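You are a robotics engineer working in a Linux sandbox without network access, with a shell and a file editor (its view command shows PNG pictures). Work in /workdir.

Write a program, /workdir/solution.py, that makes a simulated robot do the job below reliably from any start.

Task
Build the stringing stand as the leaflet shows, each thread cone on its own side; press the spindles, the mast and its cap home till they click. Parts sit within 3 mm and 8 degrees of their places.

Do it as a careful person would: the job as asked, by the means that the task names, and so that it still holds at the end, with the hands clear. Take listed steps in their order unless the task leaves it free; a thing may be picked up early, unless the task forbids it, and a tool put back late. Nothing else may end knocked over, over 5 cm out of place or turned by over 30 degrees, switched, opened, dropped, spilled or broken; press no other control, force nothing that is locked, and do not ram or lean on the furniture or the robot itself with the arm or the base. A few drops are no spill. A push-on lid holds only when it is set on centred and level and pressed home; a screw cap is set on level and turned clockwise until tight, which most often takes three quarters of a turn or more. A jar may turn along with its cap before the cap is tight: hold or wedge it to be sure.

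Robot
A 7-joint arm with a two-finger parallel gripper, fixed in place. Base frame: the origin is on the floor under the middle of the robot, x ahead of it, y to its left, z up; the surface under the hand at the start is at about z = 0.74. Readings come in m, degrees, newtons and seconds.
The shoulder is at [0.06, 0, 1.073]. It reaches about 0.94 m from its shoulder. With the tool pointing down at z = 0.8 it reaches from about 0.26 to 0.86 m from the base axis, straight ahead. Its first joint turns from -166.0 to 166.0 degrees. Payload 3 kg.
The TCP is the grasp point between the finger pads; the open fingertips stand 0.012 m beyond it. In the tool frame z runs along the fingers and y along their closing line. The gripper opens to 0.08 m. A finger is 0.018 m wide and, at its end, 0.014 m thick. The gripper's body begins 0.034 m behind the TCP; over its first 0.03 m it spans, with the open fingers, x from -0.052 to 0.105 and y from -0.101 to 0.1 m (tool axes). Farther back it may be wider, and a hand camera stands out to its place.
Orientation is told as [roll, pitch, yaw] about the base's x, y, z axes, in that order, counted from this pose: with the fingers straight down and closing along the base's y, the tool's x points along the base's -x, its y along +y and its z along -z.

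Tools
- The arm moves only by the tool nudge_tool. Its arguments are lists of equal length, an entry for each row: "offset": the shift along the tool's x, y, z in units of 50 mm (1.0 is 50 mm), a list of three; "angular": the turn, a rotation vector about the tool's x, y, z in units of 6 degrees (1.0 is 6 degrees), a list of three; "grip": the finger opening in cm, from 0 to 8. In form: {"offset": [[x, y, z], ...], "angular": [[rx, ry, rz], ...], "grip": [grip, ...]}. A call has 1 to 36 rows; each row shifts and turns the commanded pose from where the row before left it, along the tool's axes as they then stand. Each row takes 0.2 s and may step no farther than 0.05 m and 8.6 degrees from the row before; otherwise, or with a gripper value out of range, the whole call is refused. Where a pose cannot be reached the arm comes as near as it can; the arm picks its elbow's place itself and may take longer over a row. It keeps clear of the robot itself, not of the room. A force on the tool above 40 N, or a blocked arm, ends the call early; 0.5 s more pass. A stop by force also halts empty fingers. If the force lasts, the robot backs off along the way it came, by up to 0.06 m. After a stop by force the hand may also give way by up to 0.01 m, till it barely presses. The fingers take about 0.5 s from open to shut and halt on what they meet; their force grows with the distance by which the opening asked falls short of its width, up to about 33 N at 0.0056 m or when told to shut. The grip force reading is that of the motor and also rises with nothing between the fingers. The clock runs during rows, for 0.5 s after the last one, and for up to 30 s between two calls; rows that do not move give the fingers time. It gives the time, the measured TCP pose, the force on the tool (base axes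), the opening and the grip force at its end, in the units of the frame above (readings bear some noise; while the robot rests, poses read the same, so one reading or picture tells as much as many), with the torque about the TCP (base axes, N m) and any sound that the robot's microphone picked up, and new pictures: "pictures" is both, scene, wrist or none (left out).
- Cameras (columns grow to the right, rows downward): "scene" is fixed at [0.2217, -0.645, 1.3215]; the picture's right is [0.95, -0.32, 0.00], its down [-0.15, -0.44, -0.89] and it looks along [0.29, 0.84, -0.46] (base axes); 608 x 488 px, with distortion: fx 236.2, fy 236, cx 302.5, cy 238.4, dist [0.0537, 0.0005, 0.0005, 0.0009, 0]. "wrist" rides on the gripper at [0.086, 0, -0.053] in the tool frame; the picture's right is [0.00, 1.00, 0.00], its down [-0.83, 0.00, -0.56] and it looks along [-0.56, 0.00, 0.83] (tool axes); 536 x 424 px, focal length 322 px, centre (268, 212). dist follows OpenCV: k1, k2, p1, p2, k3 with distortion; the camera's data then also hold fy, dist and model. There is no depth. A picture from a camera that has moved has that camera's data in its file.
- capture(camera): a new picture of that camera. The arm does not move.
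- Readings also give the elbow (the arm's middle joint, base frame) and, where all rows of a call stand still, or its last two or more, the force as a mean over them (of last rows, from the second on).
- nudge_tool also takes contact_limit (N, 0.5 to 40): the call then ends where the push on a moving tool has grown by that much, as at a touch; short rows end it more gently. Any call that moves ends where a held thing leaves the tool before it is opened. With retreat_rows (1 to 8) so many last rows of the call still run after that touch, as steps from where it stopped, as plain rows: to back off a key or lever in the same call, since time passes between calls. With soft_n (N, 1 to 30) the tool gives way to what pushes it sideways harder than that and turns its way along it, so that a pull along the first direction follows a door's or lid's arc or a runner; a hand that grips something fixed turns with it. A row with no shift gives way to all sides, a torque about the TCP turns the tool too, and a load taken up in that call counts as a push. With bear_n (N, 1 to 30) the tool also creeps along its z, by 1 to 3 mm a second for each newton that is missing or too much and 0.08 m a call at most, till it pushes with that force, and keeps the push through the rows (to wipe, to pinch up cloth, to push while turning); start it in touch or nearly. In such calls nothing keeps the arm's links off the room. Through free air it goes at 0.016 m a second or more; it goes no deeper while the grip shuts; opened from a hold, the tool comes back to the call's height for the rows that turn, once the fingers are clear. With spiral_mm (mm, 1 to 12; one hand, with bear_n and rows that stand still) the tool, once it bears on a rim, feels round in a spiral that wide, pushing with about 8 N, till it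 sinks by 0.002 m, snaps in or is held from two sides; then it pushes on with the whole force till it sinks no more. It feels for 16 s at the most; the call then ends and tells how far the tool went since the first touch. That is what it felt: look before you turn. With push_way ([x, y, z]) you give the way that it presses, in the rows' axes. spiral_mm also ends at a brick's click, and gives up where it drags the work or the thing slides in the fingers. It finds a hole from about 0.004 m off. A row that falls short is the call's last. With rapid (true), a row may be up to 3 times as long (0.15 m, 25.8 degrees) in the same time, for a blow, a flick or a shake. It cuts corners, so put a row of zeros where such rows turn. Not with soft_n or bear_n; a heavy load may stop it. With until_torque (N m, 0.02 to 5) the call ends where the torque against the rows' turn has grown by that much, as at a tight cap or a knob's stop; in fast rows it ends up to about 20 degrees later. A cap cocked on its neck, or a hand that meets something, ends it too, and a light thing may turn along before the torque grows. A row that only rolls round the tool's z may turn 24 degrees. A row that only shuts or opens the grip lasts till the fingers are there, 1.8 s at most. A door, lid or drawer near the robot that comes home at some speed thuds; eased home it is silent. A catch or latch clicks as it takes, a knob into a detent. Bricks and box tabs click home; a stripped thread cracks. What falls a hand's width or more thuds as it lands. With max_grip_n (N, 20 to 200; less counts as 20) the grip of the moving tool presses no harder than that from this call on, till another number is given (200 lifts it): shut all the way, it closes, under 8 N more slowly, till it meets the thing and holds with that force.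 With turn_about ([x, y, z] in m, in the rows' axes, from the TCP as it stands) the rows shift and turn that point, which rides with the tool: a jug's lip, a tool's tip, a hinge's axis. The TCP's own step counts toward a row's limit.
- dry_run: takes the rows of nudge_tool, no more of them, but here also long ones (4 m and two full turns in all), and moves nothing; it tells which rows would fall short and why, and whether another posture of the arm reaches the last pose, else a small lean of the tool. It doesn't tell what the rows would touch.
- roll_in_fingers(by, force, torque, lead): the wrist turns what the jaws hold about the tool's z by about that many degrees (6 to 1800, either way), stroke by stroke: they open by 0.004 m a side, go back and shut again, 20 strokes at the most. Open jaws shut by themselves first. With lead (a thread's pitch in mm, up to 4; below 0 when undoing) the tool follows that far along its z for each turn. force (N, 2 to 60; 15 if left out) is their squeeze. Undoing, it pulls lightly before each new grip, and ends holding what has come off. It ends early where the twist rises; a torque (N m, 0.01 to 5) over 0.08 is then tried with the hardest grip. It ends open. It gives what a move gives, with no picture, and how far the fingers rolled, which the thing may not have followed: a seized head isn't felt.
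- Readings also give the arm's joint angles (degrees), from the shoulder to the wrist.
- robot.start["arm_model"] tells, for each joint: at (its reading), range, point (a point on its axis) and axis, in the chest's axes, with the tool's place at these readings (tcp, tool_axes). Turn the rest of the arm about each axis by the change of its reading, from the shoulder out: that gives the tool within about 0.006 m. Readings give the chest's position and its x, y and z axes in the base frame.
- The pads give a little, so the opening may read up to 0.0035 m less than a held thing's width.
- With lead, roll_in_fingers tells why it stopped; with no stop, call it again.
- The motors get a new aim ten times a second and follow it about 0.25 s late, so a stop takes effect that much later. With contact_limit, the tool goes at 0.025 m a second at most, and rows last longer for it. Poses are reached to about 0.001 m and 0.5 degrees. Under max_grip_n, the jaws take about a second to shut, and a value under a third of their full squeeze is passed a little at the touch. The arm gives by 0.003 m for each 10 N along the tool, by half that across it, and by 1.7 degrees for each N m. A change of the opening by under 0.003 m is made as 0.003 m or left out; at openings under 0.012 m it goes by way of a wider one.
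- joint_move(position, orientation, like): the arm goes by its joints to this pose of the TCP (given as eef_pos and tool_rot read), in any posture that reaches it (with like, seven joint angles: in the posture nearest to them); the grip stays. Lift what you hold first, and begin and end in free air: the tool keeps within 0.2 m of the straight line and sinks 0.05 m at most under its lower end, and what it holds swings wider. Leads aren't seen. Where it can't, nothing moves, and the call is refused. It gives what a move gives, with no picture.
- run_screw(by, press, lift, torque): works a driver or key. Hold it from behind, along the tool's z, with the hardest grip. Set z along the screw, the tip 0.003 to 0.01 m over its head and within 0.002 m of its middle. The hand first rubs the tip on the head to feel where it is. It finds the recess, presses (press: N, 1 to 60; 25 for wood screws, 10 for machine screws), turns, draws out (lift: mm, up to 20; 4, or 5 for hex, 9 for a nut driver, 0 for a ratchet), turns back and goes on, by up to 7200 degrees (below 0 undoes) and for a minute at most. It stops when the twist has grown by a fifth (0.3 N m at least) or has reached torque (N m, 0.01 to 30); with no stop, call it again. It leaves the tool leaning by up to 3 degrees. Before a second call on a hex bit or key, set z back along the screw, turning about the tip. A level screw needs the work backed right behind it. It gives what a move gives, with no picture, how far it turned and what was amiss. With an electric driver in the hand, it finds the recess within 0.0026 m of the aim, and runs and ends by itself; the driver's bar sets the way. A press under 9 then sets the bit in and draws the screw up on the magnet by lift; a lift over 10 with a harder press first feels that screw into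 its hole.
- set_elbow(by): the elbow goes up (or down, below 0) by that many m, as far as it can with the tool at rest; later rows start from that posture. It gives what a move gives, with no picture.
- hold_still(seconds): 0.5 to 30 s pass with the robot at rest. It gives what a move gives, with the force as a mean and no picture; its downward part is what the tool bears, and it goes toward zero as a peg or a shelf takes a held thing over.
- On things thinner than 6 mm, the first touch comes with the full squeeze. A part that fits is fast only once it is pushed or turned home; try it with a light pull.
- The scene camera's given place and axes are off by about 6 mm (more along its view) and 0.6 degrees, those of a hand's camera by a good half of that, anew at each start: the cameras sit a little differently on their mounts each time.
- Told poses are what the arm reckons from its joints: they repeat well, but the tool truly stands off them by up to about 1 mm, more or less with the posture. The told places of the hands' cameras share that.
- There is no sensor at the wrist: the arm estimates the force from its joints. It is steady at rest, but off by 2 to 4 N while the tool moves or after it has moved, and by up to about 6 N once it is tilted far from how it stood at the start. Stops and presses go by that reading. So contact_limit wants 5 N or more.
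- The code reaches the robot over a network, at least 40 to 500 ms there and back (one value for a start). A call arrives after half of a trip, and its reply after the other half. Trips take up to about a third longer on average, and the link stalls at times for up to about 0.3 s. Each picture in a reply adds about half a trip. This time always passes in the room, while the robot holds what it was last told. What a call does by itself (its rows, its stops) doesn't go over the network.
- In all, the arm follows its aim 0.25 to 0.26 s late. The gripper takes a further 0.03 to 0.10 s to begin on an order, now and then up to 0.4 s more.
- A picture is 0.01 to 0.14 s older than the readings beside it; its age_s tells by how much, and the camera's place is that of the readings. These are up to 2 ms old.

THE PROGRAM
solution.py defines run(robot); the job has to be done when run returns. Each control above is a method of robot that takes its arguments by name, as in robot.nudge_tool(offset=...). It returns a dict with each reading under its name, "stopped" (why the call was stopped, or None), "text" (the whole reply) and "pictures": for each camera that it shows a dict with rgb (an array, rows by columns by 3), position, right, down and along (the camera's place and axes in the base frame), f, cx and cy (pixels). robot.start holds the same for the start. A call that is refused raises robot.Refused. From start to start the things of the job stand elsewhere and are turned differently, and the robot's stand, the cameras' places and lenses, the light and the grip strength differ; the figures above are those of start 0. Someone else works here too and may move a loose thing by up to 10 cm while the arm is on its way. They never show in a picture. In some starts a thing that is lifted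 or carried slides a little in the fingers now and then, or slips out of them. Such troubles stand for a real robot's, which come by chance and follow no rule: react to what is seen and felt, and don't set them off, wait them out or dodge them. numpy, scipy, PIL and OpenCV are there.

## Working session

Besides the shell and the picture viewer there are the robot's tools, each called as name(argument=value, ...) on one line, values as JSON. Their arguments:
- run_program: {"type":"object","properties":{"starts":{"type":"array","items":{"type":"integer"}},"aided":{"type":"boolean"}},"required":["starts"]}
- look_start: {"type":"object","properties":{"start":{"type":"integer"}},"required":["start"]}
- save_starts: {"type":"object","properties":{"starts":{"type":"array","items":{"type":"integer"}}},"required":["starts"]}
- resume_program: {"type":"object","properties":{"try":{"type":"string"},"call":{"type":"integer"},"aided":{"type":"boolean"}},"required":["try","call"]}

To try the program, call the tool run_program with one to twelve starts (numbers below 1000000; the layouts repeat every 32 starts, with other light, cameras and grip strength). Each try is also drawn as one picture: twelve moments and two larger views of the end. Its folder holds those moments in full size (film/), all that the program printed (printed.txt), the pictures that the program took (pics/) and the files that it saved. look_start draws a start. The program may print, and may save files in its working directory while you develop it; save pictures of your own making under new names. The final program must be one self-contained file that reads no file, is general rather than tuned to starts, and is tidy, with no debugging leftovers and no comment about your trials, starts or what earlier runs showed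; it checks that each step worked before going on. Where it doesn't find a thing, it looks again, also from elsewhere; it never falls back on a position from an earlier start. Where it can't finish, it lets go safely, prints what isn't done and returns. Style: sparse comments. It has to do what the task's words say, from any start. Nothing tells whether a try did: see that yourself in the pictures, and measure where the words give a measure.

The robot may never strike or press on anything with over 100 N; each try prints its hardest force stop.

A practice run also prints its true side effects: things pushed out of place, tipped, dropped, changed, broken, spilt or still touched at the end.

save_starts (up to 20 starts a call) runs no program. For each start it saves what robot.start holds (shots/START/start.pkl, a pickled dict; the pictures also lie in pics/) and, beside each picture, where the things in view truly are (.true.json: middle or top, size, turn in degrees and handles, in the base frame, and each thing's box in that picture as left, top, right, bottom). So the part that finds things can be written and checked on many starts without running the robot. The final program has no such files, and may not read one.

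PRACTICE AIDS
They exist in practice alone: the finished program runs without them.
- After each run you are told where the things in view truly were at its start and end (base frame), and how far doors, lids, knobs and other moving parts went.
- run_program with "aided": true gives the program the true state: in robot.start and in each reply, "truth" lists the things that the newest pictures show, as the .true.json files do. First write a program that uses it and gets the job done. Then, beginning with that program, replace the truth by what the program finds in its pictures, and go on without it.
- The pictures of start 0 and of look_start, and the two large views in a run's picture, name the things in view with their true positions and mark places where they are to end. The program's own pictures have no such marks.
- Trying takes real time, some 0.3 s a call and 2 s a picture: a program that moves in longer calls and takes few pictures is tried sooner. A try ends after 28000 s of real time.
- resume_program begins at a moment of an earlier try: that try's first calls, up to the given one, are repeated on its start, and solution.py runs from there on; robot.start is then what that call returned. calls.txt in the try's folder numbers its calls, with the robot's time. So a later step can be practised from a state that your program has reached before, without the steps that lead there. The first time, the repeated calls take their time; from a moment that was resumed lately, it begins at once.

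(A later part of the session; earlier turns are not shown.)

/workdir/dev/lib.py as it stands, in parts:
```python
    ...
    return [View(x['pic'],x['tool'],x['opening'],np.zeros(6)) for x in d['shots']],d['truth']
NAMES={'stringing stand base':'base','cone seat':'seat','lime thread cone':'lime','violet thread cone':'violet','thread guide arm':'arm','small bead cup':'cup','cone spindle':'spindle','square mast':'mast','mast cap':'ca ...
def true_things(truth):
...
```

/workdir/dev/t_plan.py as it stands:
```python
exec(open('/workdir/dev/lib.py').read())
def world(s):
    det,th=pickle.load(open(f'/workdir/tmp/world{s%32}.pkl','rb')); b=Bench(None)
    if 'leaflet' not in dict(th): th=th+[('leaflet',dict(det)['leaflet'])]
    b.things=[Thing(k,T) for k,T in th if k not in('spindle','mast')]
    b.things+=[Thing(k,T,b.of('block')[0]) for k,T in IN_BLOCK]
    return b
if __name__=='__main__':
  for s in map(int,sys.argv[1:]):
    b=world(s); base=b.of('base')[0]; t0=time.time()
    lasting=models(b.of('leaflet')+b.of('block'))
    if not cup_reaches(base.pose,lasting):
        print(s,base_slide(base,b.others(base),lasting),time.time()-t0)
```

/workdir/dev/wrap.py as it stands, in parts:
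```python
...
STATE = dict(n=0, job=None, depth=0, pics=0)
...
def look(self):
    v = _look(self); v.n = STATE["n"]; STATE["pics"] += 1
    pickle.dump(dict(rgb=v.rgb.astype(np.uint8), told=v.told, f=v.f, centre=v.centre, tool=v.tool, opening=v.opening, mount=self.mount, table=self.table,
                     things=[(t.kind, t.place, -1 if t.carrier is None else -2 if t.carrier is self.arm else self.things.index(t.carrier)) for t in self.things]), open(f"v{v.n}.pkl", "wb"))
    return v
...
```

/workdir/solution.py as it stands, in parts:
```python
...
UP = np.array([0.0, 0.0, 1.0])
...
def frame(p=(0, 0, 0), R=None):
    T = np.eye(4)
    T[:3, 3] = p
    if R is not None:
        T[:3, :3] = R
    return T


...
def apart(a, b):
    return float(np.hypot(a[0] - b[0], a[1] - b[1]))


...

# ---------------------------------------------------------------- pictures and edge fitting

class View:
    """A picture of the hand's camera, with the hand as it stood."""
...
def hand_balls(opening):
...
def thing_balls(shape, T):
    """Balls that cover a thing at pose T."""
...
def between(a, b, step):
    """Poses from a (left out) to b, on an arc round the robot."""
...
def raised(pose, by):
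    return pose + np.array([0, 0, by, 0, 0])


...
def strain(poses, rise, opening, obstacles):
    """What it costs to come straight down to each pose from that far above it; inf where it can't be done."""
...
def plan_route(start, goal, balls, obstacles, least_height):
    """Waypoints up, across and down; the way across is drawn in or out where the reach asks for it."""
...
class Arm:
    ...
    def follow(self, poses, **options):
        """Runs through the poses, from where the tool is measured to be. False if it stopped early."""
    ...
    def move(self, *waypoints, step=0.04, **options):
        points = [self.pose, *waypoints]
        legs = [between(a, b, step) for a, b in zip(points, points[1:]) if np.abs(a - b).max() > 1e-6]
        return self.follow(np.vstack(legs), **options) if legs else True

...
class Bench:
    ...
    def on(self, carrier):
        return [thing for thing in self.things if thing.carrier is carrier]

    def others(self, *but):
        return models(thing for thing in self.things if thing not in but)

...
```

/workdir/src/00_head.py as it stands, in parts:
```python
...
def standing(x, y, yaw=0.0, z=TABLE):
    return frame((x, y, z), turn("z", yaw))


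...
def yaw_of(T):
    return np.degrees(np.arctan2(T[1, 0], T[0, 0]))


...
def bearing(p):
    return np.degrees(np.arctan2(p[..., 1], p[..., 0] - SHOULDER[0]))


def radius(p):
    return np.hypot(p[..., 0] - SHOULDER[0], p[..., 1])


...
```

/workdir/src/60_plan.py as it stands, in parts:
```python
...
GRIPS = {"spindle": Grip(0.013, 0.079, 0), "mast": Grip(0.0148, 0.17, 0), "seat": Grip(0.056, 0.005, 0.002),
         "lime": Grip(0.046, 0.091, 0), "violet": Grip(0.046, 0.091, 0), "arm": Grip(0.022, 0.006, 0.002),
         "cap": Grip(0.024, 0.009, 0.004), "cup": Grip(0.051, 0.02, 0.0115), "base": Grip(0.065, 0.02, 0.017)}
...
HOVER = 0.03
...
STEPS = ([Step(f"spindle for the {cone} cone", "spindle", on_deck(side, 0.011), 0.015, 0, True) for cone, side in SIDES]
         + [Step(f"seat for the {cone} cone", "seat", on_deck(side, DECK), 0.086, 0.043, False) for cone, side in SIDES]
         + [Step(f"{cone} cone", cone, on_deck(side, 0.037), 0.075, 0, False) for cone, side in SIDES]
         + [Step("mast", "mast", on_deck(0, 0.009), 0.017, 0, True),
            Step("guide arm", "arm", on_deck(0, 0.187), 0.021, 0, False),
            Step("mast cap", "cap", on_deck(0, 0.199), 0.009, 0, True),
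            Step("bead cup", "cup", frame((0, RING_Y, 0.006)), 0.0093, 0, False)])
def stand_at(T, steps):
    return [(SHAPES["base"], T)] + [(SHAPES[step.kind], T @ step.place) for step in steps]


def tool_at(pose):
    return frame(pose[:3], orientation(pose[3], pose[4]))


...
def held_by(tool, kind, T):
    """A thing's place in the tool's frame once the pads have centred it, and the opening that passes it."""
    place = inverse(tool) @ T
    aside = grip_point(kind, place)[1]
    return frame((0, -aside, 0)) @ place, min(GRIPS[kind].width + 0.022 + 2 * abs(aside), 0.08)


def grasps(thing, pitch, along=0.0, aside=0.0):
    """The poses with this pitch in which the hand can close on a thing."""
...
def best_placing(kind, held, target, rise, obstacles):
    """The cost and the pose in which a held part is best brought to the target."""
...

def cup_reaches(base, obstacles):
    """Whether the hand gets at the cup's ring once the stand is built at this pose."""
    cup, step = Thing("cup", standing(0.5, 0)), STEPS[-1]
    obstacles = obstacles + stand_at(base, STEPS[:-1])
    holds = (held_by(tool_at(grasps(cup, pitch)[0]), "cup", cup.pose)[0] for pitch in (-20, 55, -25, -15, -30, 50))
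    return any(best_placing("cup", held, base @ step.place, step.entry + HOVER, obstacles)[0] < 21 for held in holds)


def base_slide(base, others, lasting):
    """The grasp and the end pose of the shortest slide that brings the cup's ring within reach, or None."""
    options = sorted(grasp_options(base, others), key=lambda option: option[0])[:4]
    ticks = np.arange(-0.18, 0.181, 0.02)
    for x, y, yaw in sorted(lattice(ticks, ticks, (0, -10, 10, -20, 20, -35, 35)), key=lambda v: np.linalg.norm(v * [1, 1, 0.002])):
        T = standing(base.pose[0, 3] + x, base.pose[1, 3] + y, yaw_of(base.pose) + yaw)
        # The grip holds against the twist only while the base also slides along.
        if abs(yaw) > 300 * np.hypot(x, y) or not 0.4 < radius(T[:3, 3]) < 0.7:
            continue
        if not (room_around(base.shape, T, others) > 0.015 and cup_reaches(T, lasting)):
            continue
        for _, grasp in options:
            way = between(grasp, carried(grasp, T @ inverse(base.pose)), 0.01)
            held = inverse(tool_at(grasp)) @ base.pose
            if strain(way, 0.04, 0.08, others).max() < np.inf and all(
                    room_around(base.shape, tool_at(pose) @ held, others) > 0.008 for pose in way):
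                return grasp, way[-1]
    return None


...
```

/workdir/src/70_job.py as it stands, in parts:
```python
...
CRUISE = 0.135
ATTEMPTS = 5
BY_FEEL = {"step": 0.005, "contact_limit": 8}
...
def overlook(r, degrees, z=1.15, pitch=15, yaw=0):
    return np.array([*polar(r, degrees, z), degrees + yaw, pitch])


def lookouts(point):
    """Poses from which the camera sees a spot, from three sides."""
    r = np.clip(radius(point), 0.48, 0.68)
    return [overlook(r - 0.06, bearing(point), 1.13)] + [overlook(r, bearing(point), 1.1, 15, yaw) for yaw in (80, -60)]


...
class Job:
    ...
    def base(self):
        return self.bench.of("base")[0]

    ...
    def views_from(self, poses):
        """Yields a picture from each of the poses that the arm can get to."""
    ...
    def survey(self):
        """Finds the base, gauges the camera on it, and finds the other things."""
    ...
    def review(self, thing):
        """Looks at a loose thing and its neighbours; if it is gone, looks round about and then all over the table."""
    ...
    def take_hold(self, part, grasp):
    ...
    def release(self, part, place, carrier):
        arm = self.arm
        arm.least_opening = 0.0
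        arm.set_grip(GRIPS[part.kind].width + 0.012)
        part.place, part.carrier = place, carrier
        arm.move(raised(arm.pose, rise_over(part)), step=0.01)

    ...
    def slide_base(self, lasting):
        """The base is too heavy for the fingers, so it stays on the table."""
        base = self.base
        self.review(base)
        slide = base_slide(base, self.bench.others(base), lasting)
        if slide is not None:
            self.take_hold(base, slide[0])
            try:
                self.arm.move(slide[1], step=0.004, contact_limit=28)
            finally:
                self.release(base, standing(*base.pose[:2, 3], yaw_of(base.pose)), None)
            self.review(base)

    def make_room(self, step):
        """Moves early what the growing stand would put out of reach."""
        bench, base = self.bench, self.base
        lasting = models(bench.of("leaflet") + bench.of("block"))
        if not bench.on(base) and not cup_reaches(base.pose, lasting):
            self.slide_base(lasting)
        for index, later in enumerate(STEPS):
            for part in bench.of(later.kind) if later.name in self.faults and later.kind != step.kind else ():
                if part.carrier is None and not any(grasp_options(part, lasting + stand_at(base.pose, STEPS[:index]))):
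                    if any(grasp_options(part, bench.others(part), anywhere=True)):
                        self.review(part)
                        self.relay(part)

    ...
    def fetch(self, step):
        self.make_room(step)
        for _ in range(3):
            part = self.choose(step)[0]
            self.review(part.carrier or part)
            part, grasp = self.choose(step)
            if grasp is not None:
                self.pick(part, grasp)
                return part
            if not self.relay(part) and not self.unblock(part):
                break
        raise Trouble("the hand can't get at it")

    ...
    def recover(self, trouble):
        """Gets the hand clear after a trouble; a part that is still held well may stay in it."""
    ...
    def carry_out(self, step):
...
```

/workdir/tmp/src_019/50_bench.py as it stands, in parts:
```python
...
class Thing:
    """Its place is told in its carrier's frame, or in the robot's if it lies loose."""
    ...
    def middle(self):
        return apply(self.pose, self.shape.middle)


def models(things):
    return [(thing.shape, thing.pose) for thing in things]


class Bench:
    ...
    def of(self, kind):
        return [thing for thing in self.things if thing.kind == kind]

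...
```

```bash
cd /workdir && export OMP_NUM_THREADS=1 && cat > dev/t_cup3.py <<'E'
exec(open('/workdir/dev/t_plan.py').read().split("if __name__")[0])
cup,step=Thing('cup',standing(.5,0)),STEPS[-1]
def cost(base,lasting):
    obs=lasting+stand_at(base,STEPS[:-1])
    return min(best_placing('cup',held_by(tool_at(grasps(cup,p)[0]),'cup',cup.pose)[0],base@step.place,step.entry+HOVER,obs)[0] for p in (-20,55,-25,-15,-30,50))
ys=np.arange(-130,131,10)
print('    ',*['%4d'%y for y in ys])
for r in np.arange(.36,.78,.04):
    print('%.2f'%r,*['%4.0f'%cost(standing(.06+r,0,y),[]) for y in ys])
for s in (22,31):
    b=world(s); B=b.of('base')[0].pose; L=models(b.of('leaflet')+b.of('block'))
    print(s,radius(B[:3,3]),yaw_of(B)-bearing(B[:3,3]),[(k.kind,np.round(k.middle[:2],2),round(yaw_of(k.pose))) for k in b.things if k.kind in('leaflet','block')])
E
time python3 dev/t_cup3.py
```

```text
     -130 -120 -110 -100  -90  -80  -70  -60  -50  -40  -30  -20  -10    0   10   20   30   40   50   60   70   80   90  100  110  120  130
0.36  inf   27  inf  inf  inf  inf  inf   24  inf  inf   17   16   14   13   14   13   13   13   12   13   12   14   12   14   12   13   12
0.40   22   21  inf  inf   17  inf  inf   21   21   20   16   16   13   13   14   12   13   13   12   13   12   14   12   13   12   13   12
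0.44   15   16   16   16   15   15   16   16   15   16   15   15   13   13   14   12   13   13   12   13   12   13   12   13   12   13   12
0.48   14   15   15   15   14   15   15   14   14   13   14   14   12   13   13   12   13   12   13   13   12   13   12   13   12   13   13
0.52   13   13   14   14   14   14   14   13   12   12   14   13   12   14   13   12   14   12   13   13   12   13   12   13   12   13   13
0.56   12   13   14   13   13   13   14   13   12   12   13   12   12   14   13   12   14   12   13   13   13   14   13   15   13   13   13
0.60   11   13   14   13   12   13   14   13   11   12   13   12   12   14   13   12   14   13   14   14   13   14   13   15   15  inf   16
0.64   11   12   14   13   12   13   14   12   11   12   13   12   12   14   13   13   14   13   14   14   14   16   15   16   15  inf  inf
0.68   11   12   14   12   11   12   13   12   11   12   13   11   12   14   12   13   14   14   19   21  inf  inf  inf  inf  inf  inf  inf
0.72   11   12   13   12   11   12   13   12   11   12   13   11   12   13   12   14   18  inf  inf  inf  inf  inf  inf  inf  inf  inf  inf
0.76   11   12   13   12   11   12   13   12   11   12   12   11   12   13   15  inf  inf  inf  inf  inf  inf  inf  inf  inf  inf  inf  inf
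22 0.3822734623276902 -73.42476736016478 [('block', array([ 0.67, -0.15]), -76), ('leaflet', array([ 0.93, -0.09]), -84)]
31 0.748919888906684 72.10488666961064 [('block', array([0.8 , 0.27]), -11), ('leaflet', array([0.92, 0.53]), -43)]
real	2m12.595s
user	2m7.190s
sys	0m5.306s
```

```bash
cd /workdir && cp -r src tmp/src_022 && python3 - <<'E'
import re
def sub(f,a,b):
    s=open(f).read(); assert s.count(a)==1,(f,a,s.count(a)); open(f,'w').write(s.replace(a,b))
sub('src/60_plan.py','''def cup_reaches(base, obstacles):''','''def cup_reaches(base, obstacles, at_most=20):''')
sub('src/60_plan.py','''step.entry + HOVER, obstacles)[0] < 21 for held in holds)''','''step.entry + HOVER, obstacles)[0] < at_most for held in holds)''')
sub('src/60_plan.py','''not 0.4 < radius(T[:3, 3]) < 0.7:''','''not 0.43 < radius(T[:3, 3]) < 0.66:''')
sub('src/60_plan.py','''cup_reaches(T, lasting)):''','''cup_reaches(T, lasting, 17)):''')
sub('src/70_job.py','''        if slide is not None:
            self.take_hold(base, slide[0])
            try:
                self.arm.move(slide[1], step=0.004, contact_limit=28)
            finally:
                self.release(base, standing(*base.pose[:2, 3], yaw_of(base.pose)), None)
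            self.review(base)
''','''        if slide is None:
            return False
        self.take_hold(base, slide[0])
        try:
            self.arm.move(slide[1], step=0.004, contact_limit=28)
        finally:
            self.release(base, standing(*base.pose[:2, 3], yaw_of(base.pose)), None)
        self.review(base)
        return True
''')
sub('src/70_job.py','''        if not bench.on(base) and not cup_reaches(base.pose, lasting):
            self.slide_base(lasting)
''','''        for _ in range(3):
            if bench.on(base) or cup_reaches(base.pose, lasting) or not self.slide_base(lasting):
                break
''')
sub('src/70_job.py','ATTEMPTS = 5','ATTEMPTS = 8')
E
cat > dev/collect.py <<'E'


def near_lookouts(point, obstacles):
    poses = []
    for yaw in (0, 80, -60, 160):
        for z in (0.88, 0.94, 1.0):
            pose = overlook(min(radius(point), 0.76), bearing(point), z, 15, yaw)
            if strain(pose[None], 0.04, 0.08, obstacles)[0] < 6:
                poses.append(pose); break
    return poses[:3]
NAMES={'cone seat':'seat','lime thread cone':'lime','violet thread cone':'violet','thread guide arm':'arm','small bead cup':'cup','cone spindle':'spindle','square mast':'mast','mast cap':'cap'}
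def _run(robot):
    import json
    last = {}
    cap = robot.r.capture
    job = Job(robot); arm, bench = job.arm, job.bench
    rng = np.random.default_rng(int(abs(robot.start["pictures"]["scene"]["rgb"].astype(float).sum())) % 100003)
    def look():
        o = robot.capture(camera="wrist"); last["truth"] = o.get("truth")
        v = View(o["pictures"]["wrist"], arm.tool, arm.opening, bench.mount); v.n = STATE["n"]
        pickle.dump(dict(rgb=v.rgb.astype(np.uint8), told=v.told, f=v.f, centre=v.centre, tool=v.tool, opening=v.opening, mount=bench.mount, table=bench.table, truth=o.get("truth"),
            things=[(t.kind, t.place, -1 if t.carrier is None else -2 if t.carrier is arm else bench.things.index(t.carrier)) for t in bench.things]), open(f"v{v.n}.pkl", "wb"))
        return v
    bench.look = look
    job.survey()
    k = int(rng.choice([0, 0, 1, 2, 6, 6, 6]))
    for step in STEPS[:k]:
        job.carry_out(step)
    todo = {0: [0, 1, 6, 2, 8, 9], 1: [1, 6, 2, 4, 9, 8], 2: [2, 3, 4, 5, 6, 7], 6: [8, 9, 6, 7]}[k]
    if k == 6 and rng.random() < .5:
        job.carry_out(STEPS[6]); todo = [7, 8, 9]
    for i in todo:
        step = STEPS[i]
        try:
            part = job.fetch(step)
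            rise = step.entry - step.drop + HOVER
            cost, pose = best_placing(part.kind, part.place, frame(UP * step.drop) @ job.base.pose @ step.place, rise, bench.others(part))
            balls = np.vstack([hand_balls(arm.opening), thing_balls(part.shape, part.place)])
            route = [arm.pose, *plan_route(arm.pose, raised(pose, rise + .03), balls, bench.others(part), CRUISE)]
            poses = np.vstack([between(a, b, .04) for a, b in zip(route, route[1:]) if np.abs(a - b).max() > 1e-6])
            n = max(1, int(len(poses) * rng.uniform(.25, .9)))
            arm.follow(poses[:n]); where = part.middle
            arm.least_opening = 0; arm.grip = min(.08, GRIPS[part.kind].width + .012)
            arm.follow(poses[n:n + 3])
            part.carrier, part.place, part.fell = None, standing(*where[:2]), True
            arm.move(raised(arm.pose, .03), step=.01); arm.grip = .08
            index = bench.things.index(part)
            old = [t for t in bench.things]
            far = list(job.views_from(lookouts(where)))
            tr = robot.capture(camera="scene")["truth"] + last["truth"]
            known = [t.middle for t in bench.things if t.kind == part.kind and t is not part] + last.get(part.kind, [])
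            c = [t for t in tr if NAMES.get(t["name"]) == part.kind and all(np.linalg.norm(np.array(t["centre"]) - m) > .012 for m in known)]
            rec = dict(kind=part.kind, index=index, where=where.tolist(), far=[v.n for v in far], truth=c[:1])
            if c:
                p = np.array(c[0]["centre"]); last.setdefault(part.kind, []).append(p)
                if p[2] > .7:
                    if apart(p, where) > .12: rec["far2"] = [v.n for v in job.views_from(lookouts(p))]
                    rec["near"] = [v.n for v in job.views_from(near_lookouts(p, bench.others(part)))]
            print(part.kind, np.round(where, 2), c and (c[0]["centre"], c[0]["tilt"]))
            open("drops.json", "a").write(json.dumps(rec) + "\n")
            part.place = standing(-1, 0); part.carrier = Thing("base", standing(-1, 0)); part.kind = "gone"
            bench.things.remove(part)
        except Trouble as e:
            print("skip", step.name, e)
            try: job.recover(e)
            except Trouble: pass
            if job.held: break
E
sh mk.sh dev/wrap.py dev/collect.py && grep -n "_run" solution.py
```

```text
1592:_run = run
1596:        _run(Spy(robot))
1611:def _run(robot):
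```

run_program(starts=[100,101,102,103,104,105,106,107,108,109,118,127], aided=true)

```text
start 100: the program ran to its end; ended at 521 s after 272 calls; force stops 0; side effects: none; picture: runs/023_start100/film.png
truly, at the start (base frame, m): stringing stand base middle [0.605, 0.004, 0.753], turned -85.0 degrees; cone seat middle [0.517, 0.176, 0.751], turned -15.0 degrees; lime thread cone middle [0.701, 0.188, 0.798], turned 26.0 degrees; cone seat middle [0.768, 0.438, 0.751], turned -54.0 degrees; violet thread cone middle [0.483, 0.32, 0.798], turned 99.0 degrees; thread guide arm middle [0.476, -0.014, 0.746], turned 107.0 degrees; small bead cup middle [0.534, 0.438, 0.753], turned 44.0 degrees; cone spindle middle [0.581, -0.222, 0.803], turned -107.0 degrees; cone spindle middle [0.565, -0.275, 0.803], turned -107.0 degrees; square mast middle [0.548, -0.327, 0.85], turned -107.0 degrees; mast cap middle [0.679, -0.272, 0.75], turned -156.0 degrees; spindle block middle [0.565, -0.275, 0.754], turned -107.0 degrees
truly, at the end (base frame, m): stringing stand base middle [0.605, 0.004, 0.753], turned -85.0 degrees; cone seat middle [0.618, 0.076, 0.777], turned -64.0 degrees; lime thread cone middle [0.619, 0.076, 0.835], turned 17.0 degrees; cone seat middle [0.632, -0.064, 0.777], turned 106.0 degrees; violet thread cone middle [0.633, -0.065, 0.835], turned 25.0 degrees; thread guide arm middle [0.522, 0.024, 0.752], turned -111.0 degrees; small bead cup middle [0.579, 0.309, 0.753], turned 14.0 degrees; square mast middle [0.625, 0.006, 0.849], turned -85.0 degrees
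arm [0.53 0.   0.99] ([0.522, 0.024, 0.752], 7)
cap [ 0.65 -0.05  0.99] ([0.734, -0.04, 0.752], 90)
cup [0.58 0.33 0.98] ([0.579, 0.309, 0.753], 0)
272 calls 0 pics 698s cpu 107s

start 101: the program ran to its end; ended at 405 s after 183 calls; force stops 0; side effects: none; picture: runs/023_start101/film.png
truly, at the start (base frame, m): stringing stand base middle [0.667, -0.155, 0.753], turned 84.0 degrees; cone seat middle [0.439, -0.192, 0.751], turned 85.0 degrees; lime thread cone middle [0.637, 0.275, 0.798], turned -29.0 degrees; cone seat middle [0.532, 0.025, 0.751], turned -81.0 degrees; violet thread cone middle [0.76, 0.159, 0.798], turned -113.0 degrees; thread guide arm middle [0.573, -0.37, 0.746], turned 168.0 degrees; small bead cup middle [0.538, 0.15, 0.753], turned 149.0 degrees; cone spindle middle [0.727, -0.33, 0.803], turned -94.0 degrees; cone spindle middle [0.724, -0.385, 0.803], turned -94.0 degrees; square mast middle [0.72, -0.44, 0.85], turned -94.0 degrees; mast cap middle [0.553, -0.072, 0.75], turned -175.0 degrees
truly, at the end (base frame, m): stringing stand base middle [0.667, -0.155, 0.753], turned 84.0 degrees; cone seat middle [0.489, -0.203, 0.751], turned 88.0 degrees; lime thread cone middle [0.637, 0.275, 0.798], turned -29.0 degrees; cone seat middle [0.532, 0.025, 0.751], turned -81.0 degrees; violet thread cone middle [0.76, 0.159, 0.798], turned -113.0 degrees; thread guide arm middle [0.573, -0.37, 0.746], turned 168.0 degrees; small bead cup middle [0.699, -0.144, 0.768], turned -80.0 degrees; cone spindle middle [0.653, -0.235, 0.816], turned -136.0 degrees; cone spindle middle [0.743, -0.072, 0.758], turned 22.0 degrees; square mast middle [0.728, -0.291, 0.774], turned 177.0 degrees; mast cap middle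 [0.578, -0.075, 0.75], turned -175.0 degrees; stringing stand leaflet middle [0.948, -0.143, 0.873], turned -82.0 degrees; spindle block middle [0.724, -0.385, 0.754], turned -94.0 degrees
spindle [ 0.65 -0.24  0.93] ([0.653, -0.235, 0.816], 0)
spindle [ 0.67 -0.15  0.93] ([0.743, -0.072, 0.758], 106)
mast [ 0.72 -0.39  0.97] ([0.728, -0.291, 0.774], 104)
seat [ 0.47 -0.2   0.9 ] ([0.489, -0.203, 0.751], 0)
cap [ 0.55 -0.07  0.86] ([0.578, -0.075, 0.75], 0)
cup [ 0.7  -0.14  0.9 ] ([0.699, -0.144, 0.768], 0)
183 calls 0 pics 540s cpu 75s

start 102: the program ran to its end; ended at 579 s after 293 calls; force stops 0; side effects: none; picture: runs/023_start102/film.png
truly, at the start (base frame, m): stringing stand base middle [0.533, 0.406, 0.753], turned -49.0 degrees; cone seat middle [0.425, 0.724, 0.751], turned 169.0 degrees; lime thread cone middle [0.244, 0.604, 0.798], turned 154.0 degrees; cone seat middle [0.384, 0.629, 0.751], turned -28.0 degrees; violet thread cone middle [0.627, 0.5, 0.798], turned -1.0 degrees; thread guide arm middle [0.787, 0.41, 0.746], turned -31.0 degrees; small bead cup middle [0.361, 0.265, 0.753], turned 49.0 degrees; cone spindle middle [0.744, 0.289, 0.803], turned -47.0 degrees; cone spindle middle [0.781, 0.249, 0.803], turned -47.0 degrees; square mast middle [0.818, 0.208, 0.85], turned -47.0 degrees; mast cap middle [0.524, 0.244, 0.75], turned -26.0 degrees
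truly, at the end (base frame, m): stringing stand base middle [0.533, 0.406, 0.753], turned -49.0 degrees; cone seat middle [0.594, 0.367, 0.777], turned 20.0 degrees; lime thread cone middle [0.502, 0.472, 0.835], turned 128.0 degrees; cone seat middle [0.502, 0.472, 0.777], turned -44.0 degrees; violet thread cone middle [0.594, 0.366, 0.835], turned -74.0 degrees; thread guide arm middle [0.581, 0.302, 0.754], turned 140.0 degrees; small bead cup middle [0.398, 0.294, 0.753], turned -8.0 degrees; square mast middle [0.548, 0.419, 0.849], turned -139.0 degrees; mast cap middle [0.546, 0.354, 0.776], turned -14.0 degrees; spindle block middle [0.781, 0.249, 0.754], turned -47.0 degrees
arm [0.57 0.36 0.99] ([0.581, 0.302, 0.754], 5)
cap [0.54 0.34 0.96] ([0.546, 0.354, 0.776], 0)
cup [0.4  0.29 0.9 ] ([0.398, 0.294, 0.753], 0)
293 calls 0 pics 742s cpu 114s

start 103: the program ran to its end; ended at 586 s after 205 calls; force stops 0; side effects: none; picture: runs/023_start103/film.png
truly, at the start (base frame, m): stringing stand base middle [0.58, 0.368, 0.753], turned -45.0 degrees; cone seat middle [0.526, 0.207, 0.751], turned -126.0 degrees; lime thread cone middle [0.336, 0.395, 0.798], turned -8.0 degrees; cone seat middle [0.392, 0.305, 0.751], turned -118.0 degrees; violet thread cone middle [0.359, 0.538, 0.798], turned -134.0 degrees; thread guide arm middle [0.648, 0.156, 0.746], turned -114.0 degrees; small bead cup middle [0.199, 0.569, 0.753], turned 86.0 degrees; cone spindle middle [0.796, 0.272, 0.803], turned -17.0 degrees; cone spindle middle [0.849, 0.256, 0.803], turned -17.0 degrees; square mast middle [0.901, 0.24, 0.85], turned -17.0 degrees; mast cap middle [0.669, 0.517, 0.75], turned -4.0 degrees
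truly, at the end (base frame, m): stringing stand base middle [0.58, 0.368, 0.753], turned -45.0 degrees; cone seat middle [0.548, 0.348, 0.766], turned -111.0 degrees; lime thread cone middle [0.336, 0.395, 0.798], turned -8.0 degrees; cone seat middle [0.392, 0.305, 0.751], turned -118.0 degrees; violet thread cone middle [0.359, 0.538, 0.798], turned -134.0 degrees; thread guide arm middle [0.648, 0.156, 0.746], turned -114.0 degrees; small bead cup middle [0.361, 0.448, 0.753], turned 60.0 degrees; cone spindle middle [0.749, 0.315, 0.79], turned -32.0 degrees; cone spindle middle [0.705, 0.317, 0.79], turned -126.0 degrees; square mast middle [0.808, 0.252, 0.775], turned 44.0 degrees; mast cap middle [0.547, 0.178, 0.75], turned -158.0 degrees
spindle [0.75 0.31 0.93] ([0.749, 0.315, 0.79], 0)
spindle [0.7  0.32 0.93] ([0.705, 0.317, 0.79], 0)
mast [0.75 0.29 0.97] ([0.745, 0.295, 0.839], 0)
seat [0.55 0.33 0.91] ([0.548, 0.348, 0.766], 0)
cap [0.54 0.18 0.95] ([0.547, 0.178, 0.75], 0)
cup [0.35 0.45 0.9 ] ([0.361, 0.448, 0.753], 0)
205 calls 0 pics 616s cpu 83s

start 104: the program ran to its end; ended at 462 s after 194 calls; force stops 0; side effects: none; picture: runs/023_start104/film.png
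truly, at the start (base frame, m): stringing stand base middle [0.651, -0.092, 0.753], turned -102.0 degrees; cone seat middle [0.727, 0.095, 0.751], turned 26.0 degrees; lime thread cone middle [0.63, 0.173, 0.798], turned -178.0 degrees; cone seat middle [0.699, 0.314, 0.751], turned -41.0 degrees; violet thread cone middle [0.429, 0.061, 0.798], turned 0.0 degrees; thread guide arm middle [0.431, -0.108, 0.746], turned -54.0 degrees; small bead cup middle [0.48, 0.269, 0.753], turned -180.0 degrees; cone spindle middle [0.733, -0.278, 0.803], turned -86.0 degrees; cone spindle middle [0.737, -0.333, 0.803], turned -86.0 degrees; square mast middle [0.741, -0.388, 0.85], turned -86.0 degrees; mast cap middle [0.53, -0.047, 0.75], turned 12.0 degrees
truly, at the end (base frame, m): stringing stand base middle [0.651, -0.092, 0.753], turned -102.0 degrees; cone seat middle [0.727, 0.095, 0.751], turned 26.0 degrees; lime thread cone middle [0.63, 0.173, 0.798], turned -178.0 degrees; cone seat middle [0.714, 0.172, 0.751], turned -64.0 degrees; violet thread cone middle [0.429, 0.061, 0.798], turned 0.0 degrees; thread guide arm middle [0.431, -0.108, 0.746], turned -54.0 degrees; small bead cup middle [0.612, -0.014, 0.761], turned 127.0 degrees; cone spindle middle [0.697, -0.055, 0.816], turned -116.0 degrees; cone spindle middle [0.694, -0.229, 0.79], turned -113.0 degrees; square mast middle [0.806, -0.254, 0.747], turned -177.0 degrees; mast cap middle [0.625, -0.093, 0.757], turned 64.0 degrees; stringing stand leaflet middle [0.935, -0.046, 0.873], turned -96.0 degrees; spindle block middle [0.737, -0.333, 0.754], turned -86.0 degrees
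spindle [ 0.7  -0.05  0.93] ([0.697, -0.055, 0.816], 0)
spindle [ 0.7  -0.23  0.93] ([0.694, -0.229, 0.79], 0)
mast [ 0.72 -0.23  0.98] ([0.721, -0.23, 0.839], 0)
seat [0.71 0.17 0.91] ([0.714, 0.172, 0.751], 0)
cap [ 0.6  -0.07  0.95] ([0.625, -0.093, 0.757], 180)
cup [ 0.61 -0.01  0.9 ] ([0.612, -0.014, 0.761], 0)
194 calls 0 pics 547s cpu 77s

start 105: the program ran to its end; ended at 609 s after 272 calls; force stops 0; side effects: none; picture: runs/023_start105/film.png
truly, at the start (base frame, m): stringing stand base middle [0.687, 0.204, 0.753], turned 68.0 degrees; cone seat middle [0.495, 0.136, 0.751], turned 148.0 degrees; lime thread cone middle [0.648, 0.418, 0.798], turned -88.0 degrees; cone seat middle [0.701, 0.569, 0.751], turned -47.0 degrees; violet thread cone middle [0.503, 0.372, 0.798], turned -79.0 degrees; thread guide arm middle [0.52, -0.042, 0.746], turned -52.0 degrees; small bead cup middle [0.514, 0.515, 0.753], turned -24.0 degrees; cone spindle middle [0.679, -0.057, 0.803], turned -89.0 degrees; cone spindle middle [0.68, -0.112, 0.803], turned -89.0 degrees; square mast middle [0.681, -0.167, 0.85], turned -89.0 degrees; mast cap middle [0.813, -0.089, 0.75], turned 23.0 degrees
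truly, at the end (base frame, m): stringing stand base middle [0.687, 0.204, 0.753], turned 68.0 degrees; cone seat middle [0.642, 0.147, 0.777], turned 145.0 degrees; lime thread cone middle [0.641, 0.147, 0.835], turned -139.0 degrees; violet thread cone middle [0.694, 0.277, 0.835], turned -83.0 degrees; thread guide arm middle [0.554, -0.007, 0.746], turned -29.0 degrees; small bead cup middle [0.58, 0.432, 0.753], turned -46.0 degrees; square mast middle [0.67, -0.063, 0.775], turned -73.0 degrees; mast cap middle [0.759, 0.074, 0.75], turned 26.0 degrees; spindle block middle [0.68, -0.112, 0.754], turned -89.0 degrees; stringing stand leaflet middle [0.944, 0.172, 0.873], turned -99.0 degrees
cap [0.76 0.08 0.95] ([0.759, 0.074, 0.75], 0)
cup [0.57 0.45 0.94] ([0.58, 0.432, 0.753], 0)
mast [ 0.73 -0.04  0.98] ([0.729, -0.036, 0.839], 0)
arm [ 0.55 -0.01  0.91] ([0.554, -0.007, 0.746], 0)
272 calls 0 pics 700s cpu 96s

start 106: the program ran to its end; ended at 419 s after 189 calls; force stops 0; side effects: none; picture: runs/023_start106/film.png
truly, at the start (base frame, m): stringing stand base middle [0.503, -0.446, 0.753], turned -126.0 degrees; cone seat middle [0.27, -0.366, 0.751], turned -122.0 degrees; lime thread cone middle [0.523, -0.148, 0.798], turned -72.0 degrees; cone seat middle [0.596, -0.257, 0.751], turned -156.0 degrees; violet thread cone middle [0.417, -0.261, 0.798], turned 173.0 degrees; thread guide arm middle [0.194, -0.593, 0.746], turned -124.0 degrees; small bead cup middle [0.724, -0.467, 0.753], turned -168.0 degrees; cone spindle middle [0.354, -0.61, 0.803], turned -136.0 degrees; cone spindle middle [0.314, -0.648, 0.803], turned -136.0 degrees; square mast middle [0.274, -0.686, 0.85], turned -136.0 degrees;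 mast cap middle [0.434, -0.627, 0.75], turned 156.0 degrees; spindle block middle [0.314, -0.648, 0.754], turned -136.0 degrees
truly, at the end (base frame, m): stringing stand base middle [0.503, -0.446, 0.753], turned -126.0 degrees; cone seat middle [0.27, -0.366, 0.751], turned -122.0 degrees; lime thread cone middle [0.523, -0.148, 0.798], turned -72.0 degrees; cone seat middle [0.594, -0.296, 0.751], turned -163.0 degrees; violet thread cone middle [0.417, -0.261, 0.798], turned 173.0 degrees; thread guide arm middle [0.194, -0.593, 0.746], turned -124.0 degrees; small bead cup middle [0.576, -0.452, 0.779], turned 117.0 degrees; cone spindle middle [0.439, -0.527, 0.772], turned 145.0 degrees; cone spindle middle [0.432, -0.569, 0.762], turned -56.0 degrees; square mast middle [0.308, -0.688, 0.775], turned -157.0 degrees; mast cap middle [0.48, -0.549, 0.776], turned 162.0 degrees; stringing stand leaflet middle [0.54, -0.726, 0.873], turned -133.0 degrees; spindle block middle [0.314, -0.648, 0.754], turned -136.0 degrees
spindle [ 0.41 -0.57  0.93] ([0.439, -0.527, 0.772], 90)
spindle [ 0.4  -0.59  0.93] ([0.432, -0.569, 0.762], 68)
mast [ 0.3  -0.67  0.98] ([0.308, -0.688, 0.775], 90)
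seat [ 0.59 -0.29  0.9 ] ([0.594, -0.296, 0.751], 0)
cap [ 0.48 -0.56  0.94] ([0.48, -0.549, 0.776], 0)
cup [ 0.58 -0.45  0.9 ] ([0.576, -0.452, 0.779], 0)
189 calls 0 pics 535s cpu 77s

start 107: the program ran to its end; ended at 433 s after 194 calls; force stops 0; side effects: none; picture: runs/023_start107/film.png
truly, at the start (base frame, m): stringing stand base middle [0.455, -0.127, 0.753], turned 169.0 degrees; cone seat middle [0.615, 0.058, 0.751], turned -63.0 degrees; lime thread cone middle [0.597, 0.196, 0.798], turned 86.0 degrees; cone seat middle [0.459, 0.042, 0.751], turned 167.0 degrees; violet thread cone middle [0.545, 0.33, 0.798], turned 36.0 degrees; thread guide arm middle [0.629, -0.357, 0.746], turned -87.0 degrees; small bead cup middle [0.46, 0.177, 0.753], turned 114.0 degrees; cone spindle middle [0.51, -0.263, 0.803], turned -86.0 degrees; cone spindle middle [0.514, -0.318, 0.803], turned -86.0 degrees; square mast middle [0.517, -0.373, 0.85], turned -86.0 degrees; mast cap middle [0.729, -0.049, 0.75], turned -46.0 degrees; spindle block middle [0.514, -0.318, 0.754], turned -86.0 degrees
truly, at the end (base frame, m): stringing stand base middle [0.455, -0.127, 0.753], turned 169.0 degrees; cone seat middle [0.569, -0.069, 0.756], turned -51.0 degrees; lime thread cone middle [0.597, 0.196, 0.798], turned 86.0 degrees; cone seat middle [0.458, 0.043, 0.751], turned 167.0 degrees; violet thread cone middle [0.545, 0.33, 0.798], turned 36.0 degrees; thread guide arm middle [0.629, -0.357, 0.746], turned -87.0 degrees; small bead cup middle [0.497, 0.008, 0.758], turned -22.0 degrees; cone spindle middle [0.382, -0.133, 0.803], turned -128.0 degrees; square mast middle [0.481, -0.173, 0.774], turned -101.0 degrees; spindle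 block middle [0.514, -0.318, 0.754], turned -86.0 degrees; stringing stand leaflet middle [0.899, -0.017, 0.873], turned -83.0 degrees
spindle [ 0.52 -0.23  0.93] ([0.514, -0.178, 0.772], 90)
spindle [ 0.38 -0.13  0.93] ([0.382, -0.133, 0.803], 0)
mast [ 0.51 -0.3   0.97] ([0.481, -0.173, 0.774], 91)
seat [ 0.57 -0.08  0.91] ([0.569, -0.07, 0.756], 12)
cap [ 0.61 -0.11  0.95] ([0.644, -0.247, 0.752], 90)
cup [ 0.47 -0.05  0.9 ] ([0.497, 0.008, 0.758], 166)
194 calls 0 pics 533s cpu 74s

start 108: the program ran to its end; ended at 417 s after 183 calls; force stops 0; side effects: none; picture: runs/023_start108/film.png
truly, at the start (base frame, m): stringing stand base middle [0.451, 0.238, 0.753], turned -140.0 degrees; cone seat middle [0.218, 0.482, 0.751], turned 145.0 degrees; lime thread cone middle [0.405, 0.459, 0.798], turned -69.0 degrees; cone seat middle [0.287, 0.584, 0.751], turned -118.0 degrees; violet thread cone middle [0.543, 0.535, 0.798], turned -124.0 degrees; thread guide arm middle [0.671, 0.192, 0.746], turned 165.0 degrees; small bead cup middle [0.389, 0.607, 0.753], turned -9.0 degrees; cone spindle middle [0.728, 0.297, 0.803], turned -13.0 degrees; cone spindle middle [0.782, 0.284, 0.803], turned -13.0 degrees; square mast middle [0.836, 0.272, 0.85], turned -13.0 degrees; mast cap middle [0.333, 0.401, 0.75], turned 146.0 degrees
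truly, at the end (base frame, m): stringing stand base middle [0.451, 0.238, 0.753], turned -140.0 degrees; cone seat middle [0.271, 0.465, 0.751], turned 139.0 degrees; lime thread cone middle [0.405, 0.459, 0.798], turned -69.0 degrees; cone seat middle [0.287, 0.584, 0.751], turned -118.0 degrees; violet thread cone middle [0.543, 0.535, 0.798], turned -124.0 degrees; small bead cup middle [0.48, 0.434, 0.753], turned -74.0 degrees; cone spindle middle [0.611, 0.318, 0.747], turned -50.0 degrees; cone spindle middle [0.573, 0.244, 0.746], turned 139.0 degrees; square mast middle [0.715, 0.238, 0.769], turned -72.0 degrees; mast cap middle [0.38, 0.329, 0.752], turned 103.0 degrees; stringing stand leaflet middle [0.699, 0.659, 0.873], turned -43.0 degrees; spindle block middle [0.783, 0.285, 0.754], turned -14.0 degrees
spindle [0.57 0.28 0.93] ([0.611, 0.318, 0.747], 90)
spindle [0.64 0.25 0.93] ([0.573, 0.244, 0.746], 90)
mast [0.62 0.26 0.98] ([0.715, 0.238, 0.769], 83)
seat [0.22 0.48 0.89] ([0.271, 0.465, 0.751], 0)
cap [0.4  0.33 0.94] ([0.38, 0.329, 0.752], 90)
cup [0.48 0.44 0.9 ] ([0.48, 0.434, 0.753], 0)
183 calls 0 pics 529s cpu 76s

start 109: the program ran to its end; ended at 370 s after 188 calls; force stops 0; side effects: none; picture: runs/023_start109/film.png
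truly, at the start (base frame, m): stringing stand base middle [0.618, -0.029, 0.753], turned -157.0 degrees; cone seat middle [0.396, 0.015, 0.751], turned -161.0 degrees; lime thread cone middle [0.709, 0.154, 0.798], turned -68.0 degrees; cone seat middle [0.624, 0.269, 0.751], turned -55.0 degrees; violet thread cone middle [0.743, 0.365, 0.798], turned 77.0 degrees; thread guide arm middle [0.612, -0.256, 0.746], turned -86.0 degrees; small bead cup middle [0.467, 0.343, 0.753], turned -162.0 degrees; cone spindle middle [0.758, -0.194, 0.803], turned -95.0 degrees; cone spindle middle [0.754, -0.248, 0.803], turned -95.0 degrees; square mast middle [0.749, -0.303, 0.85], turned -95.0 degrees; mast cap middle [0.422, -0.177, 0.75], turned 8.0 degrees
truly, at the end (base frame, m): stringing stand base middle [0.618, -0.029, 0.753], turned -157.0 degrees; cone seat middle [0.396, 0.015, 0.751], turned -161.0 degrees; lime thread cone middle [0.709, 0.154, 0.798], turned -68.0 degrees; cone seat middle [0.638, 0.242, 0.751], turned -60.0 degrees; violet thread cone middle [0.743, 0.365, 0.798], turned 77.0 degrees; thread guide arm middle [0.607, -0.258, 0.746], turned -86.0 degrees; small bead cup middle [0.597, 0.055, 0.757], turned 85.0 degrees; cone spindle middle [0.703, -0.045, 0.816], turned -118.0 degrees; cone spindle middle [0.561, -0.075, 0.803], turned -125.0 degrees; square mast middle [0.697, -0.304, 0.747], turned 164.0 degrees; mast cap middle [0.595, -0.08, 0.776], turned 25.0 degrees; stringing stand leaflet middle [0.948, 0.024, 0.873], turned -90.0 degrees; spindle block middle [0.754, -0.248, 0.754], turned -95.0 degrees
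spindle [ 0.7  -0.04  0.93] ([0.703, -0.045, 0.816], 0)
spindle [ 0.56 -0.07  0.93] ([0.561, -0.075, 0.803], 0)
mast [ 0.71 -0.18  0.98] ([0.697, -0.304, 0.747], 90)
seat [0.64 0.24 0.9 ] ([0.638, 0.242, 0.751], 0)
cap [ 0.58 -0.09  0.99] ([0.595, -0.08, 0.776], 0)
cup [0.6  0.05 0.9 ] ([0.597, 0.055, 0.757], 12)
188 calls 0 pics 515s cpu 74s

start 118: the program ran to its end; ended at 621 s after 299 calls; force stops 1, the hardest at 40 N; side effects: none; picture: runs/023_start118/film.png
truly, at the start (base frame, m): stringing stand base middle [0.438, -0.057, 0.753], turned -82.0 degrees; cone seat middle [0.59, 0.162, 0.751], turned 124.0 degrees; lime thread cone middle [0.622, 0.039, 0.798], turned 66.0 degrees; cone seat middle [0.407, 0.147, 0.751], turned 141.0 degrees; violet thread cone middle [0.785, 0.221, 0.798], turned 111.0 degrees; thread guide arm middle [0.56, -0.187, 0.746], turned -91.0 degrees; small bead cup middle [0.686, 0.263, 0.753], turned -77.0 degrees; cone spindle middle [0.659, -0.1, 0.803], turned -76.0 degrees; cone spindle middle [0.672, -0.153, 0.803], turned -76.0 degrees; square mast middle [0.685, -0.207, 0.85], turned -76.0 degrees; mast cap middle [0.619, -0.351, 0.75], turned -142.0 degrees; spindle block middle [0.672, -0.153, 0.754], turned -76.0 degrees
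truly, at the end (base frame, m): stringing stand base middle [0.455, -0.131, 0.753], turned -91.0 degrees; cone seat middle [0.661, -0.042, 0.754], turned -122.0 degrees; lime thread cone middle [0.623, 0.04, 0.798], turned 67.0 degrees; cone seat middle [0.407, 0.147, 0.751], turned 141.0 degrees; violet thread cone middle [0.785, 0.221, 0.798], turned 111.0 degrees; thread guide arm middle [0.474, -0.435, 0.746], turned -46.0 degrees; small bead cup middle [0.426, -0.126, 0.767], turned -99.0 degrees; cone spindle middle [0.476, -0.061, 0.802], turned -129.0 degrees; cone spindle middle [0.597, -0.126, 0.746], turned -131.0 degrees; square mast middle [0.503, -0.031, 0.773], turned 56.0 degrees; mast cap middle [0.789, -0.393, 0.75], turned -95.0 degrees; spindle block middle [0.672, -0.154, 0.754], turned -76.0 degrees; stringing stand leaflet middle [0.929, -0.089, 0.873], turned -84.0 degrees
#64 travel: it slipped in the fingers
#76 travel: it slipped in the fingers
spindle [ 0.65 -0.16  0.93] ([0.562, -0.179, 0.746], 90)
mast [ 0.5  -0.14  0.97] ([0.503, -0.031, 0.773], 90)
seat [0.55 0.05 0.91] ([0.661, -0.042, 0.754], 158)
lime [0.62 0.04 0.91] ([0.623, 0.04, 0.798], 0)
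cup [ 0.44 -0.11  0.9 ] ([0.426, -0.126, 0.767], 18)
cap [ 0.53 -0.19  0.98] ([0.789, -0.393, 0.75], 0)
299 calls 0 pics 710s cpu 109s

start 127: the program ran to its end; ended at 640 s after 272 calls; force stops 0; side effects: none; picture: runs/023_start127/film.png
truly, at the start (base frame, m): stringing stand base middle [0.651, 0.46, 0.753], turned 110.0 degrees; cone seat middle [0.385, 0.443, 0.751], turned -19.0 degrees; lime thread cone middle [0.504, 0.755, 0.798], turned -98.0 degrees; cone seat middle [0.32, 0.617, 0.751], turned -20.0 degrees; violet thread cone middle [0.471, 0.556, 0.798], turned 141.0 degrees; thread guide arm middle [0.542, 0.236, 0.746], turned -29.0 degrees; small bead cup middle [0.398, 0.691, 0.753], turned 108.0 degrees; cone spindle middle [0.747, 0.281, 0.803], turned -11.0 degrees; cone spindle middle [0.801, 0.271, 0.803], turned -11.0 degrees; square mast middle [0.855, 0.26, 0.85], turned -11.0 degrees; mast cap middle [0.721, 0.175, 0.75], turned 2.0 degrees
truly, at the end (base frame, m): stringing stand base middle [0.573, 0.405, 0.753], turned 110.0 degrees; cone seat middle [0.531, 0.464, 0.777], turned 14.0 degrees; lime thread cone middle [0.579, 0.331, 0.835], turned 91.0 degrees; cone seat middle [0.579, 0.332, 0.777], turned -49.0 degrees; violet thread cone middle [0.531, 0.464, 0.835], turned 132.0 degrees; thread guide arm middle [0.465, 0.308, 0.751], turned 103.0 degrees; small bead cup middle [0.499, 0.594, 0.753], turned 138.0 degrees; square mast middle [0.555, 0.398, 0.849], turned -70.0 degrees; mast cap middle [0.766, 0.069, 0.75], turned 3.0 degrees; stringing stand leaflet middle [0.921, 0.53, 0.873], turned -43.0 degrees
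arm [0.51 0.3  0.97] ([0.465, 0.308, 0.751], 90)
cap [0.72 0.18 0.86] ([0.766, 0.069, 0.75], 0)
cup [0.49 0.6  0.98] ([0.499, 0.594, 0.753], 0)
272 calls 0 pics 750s cpu 105s
```

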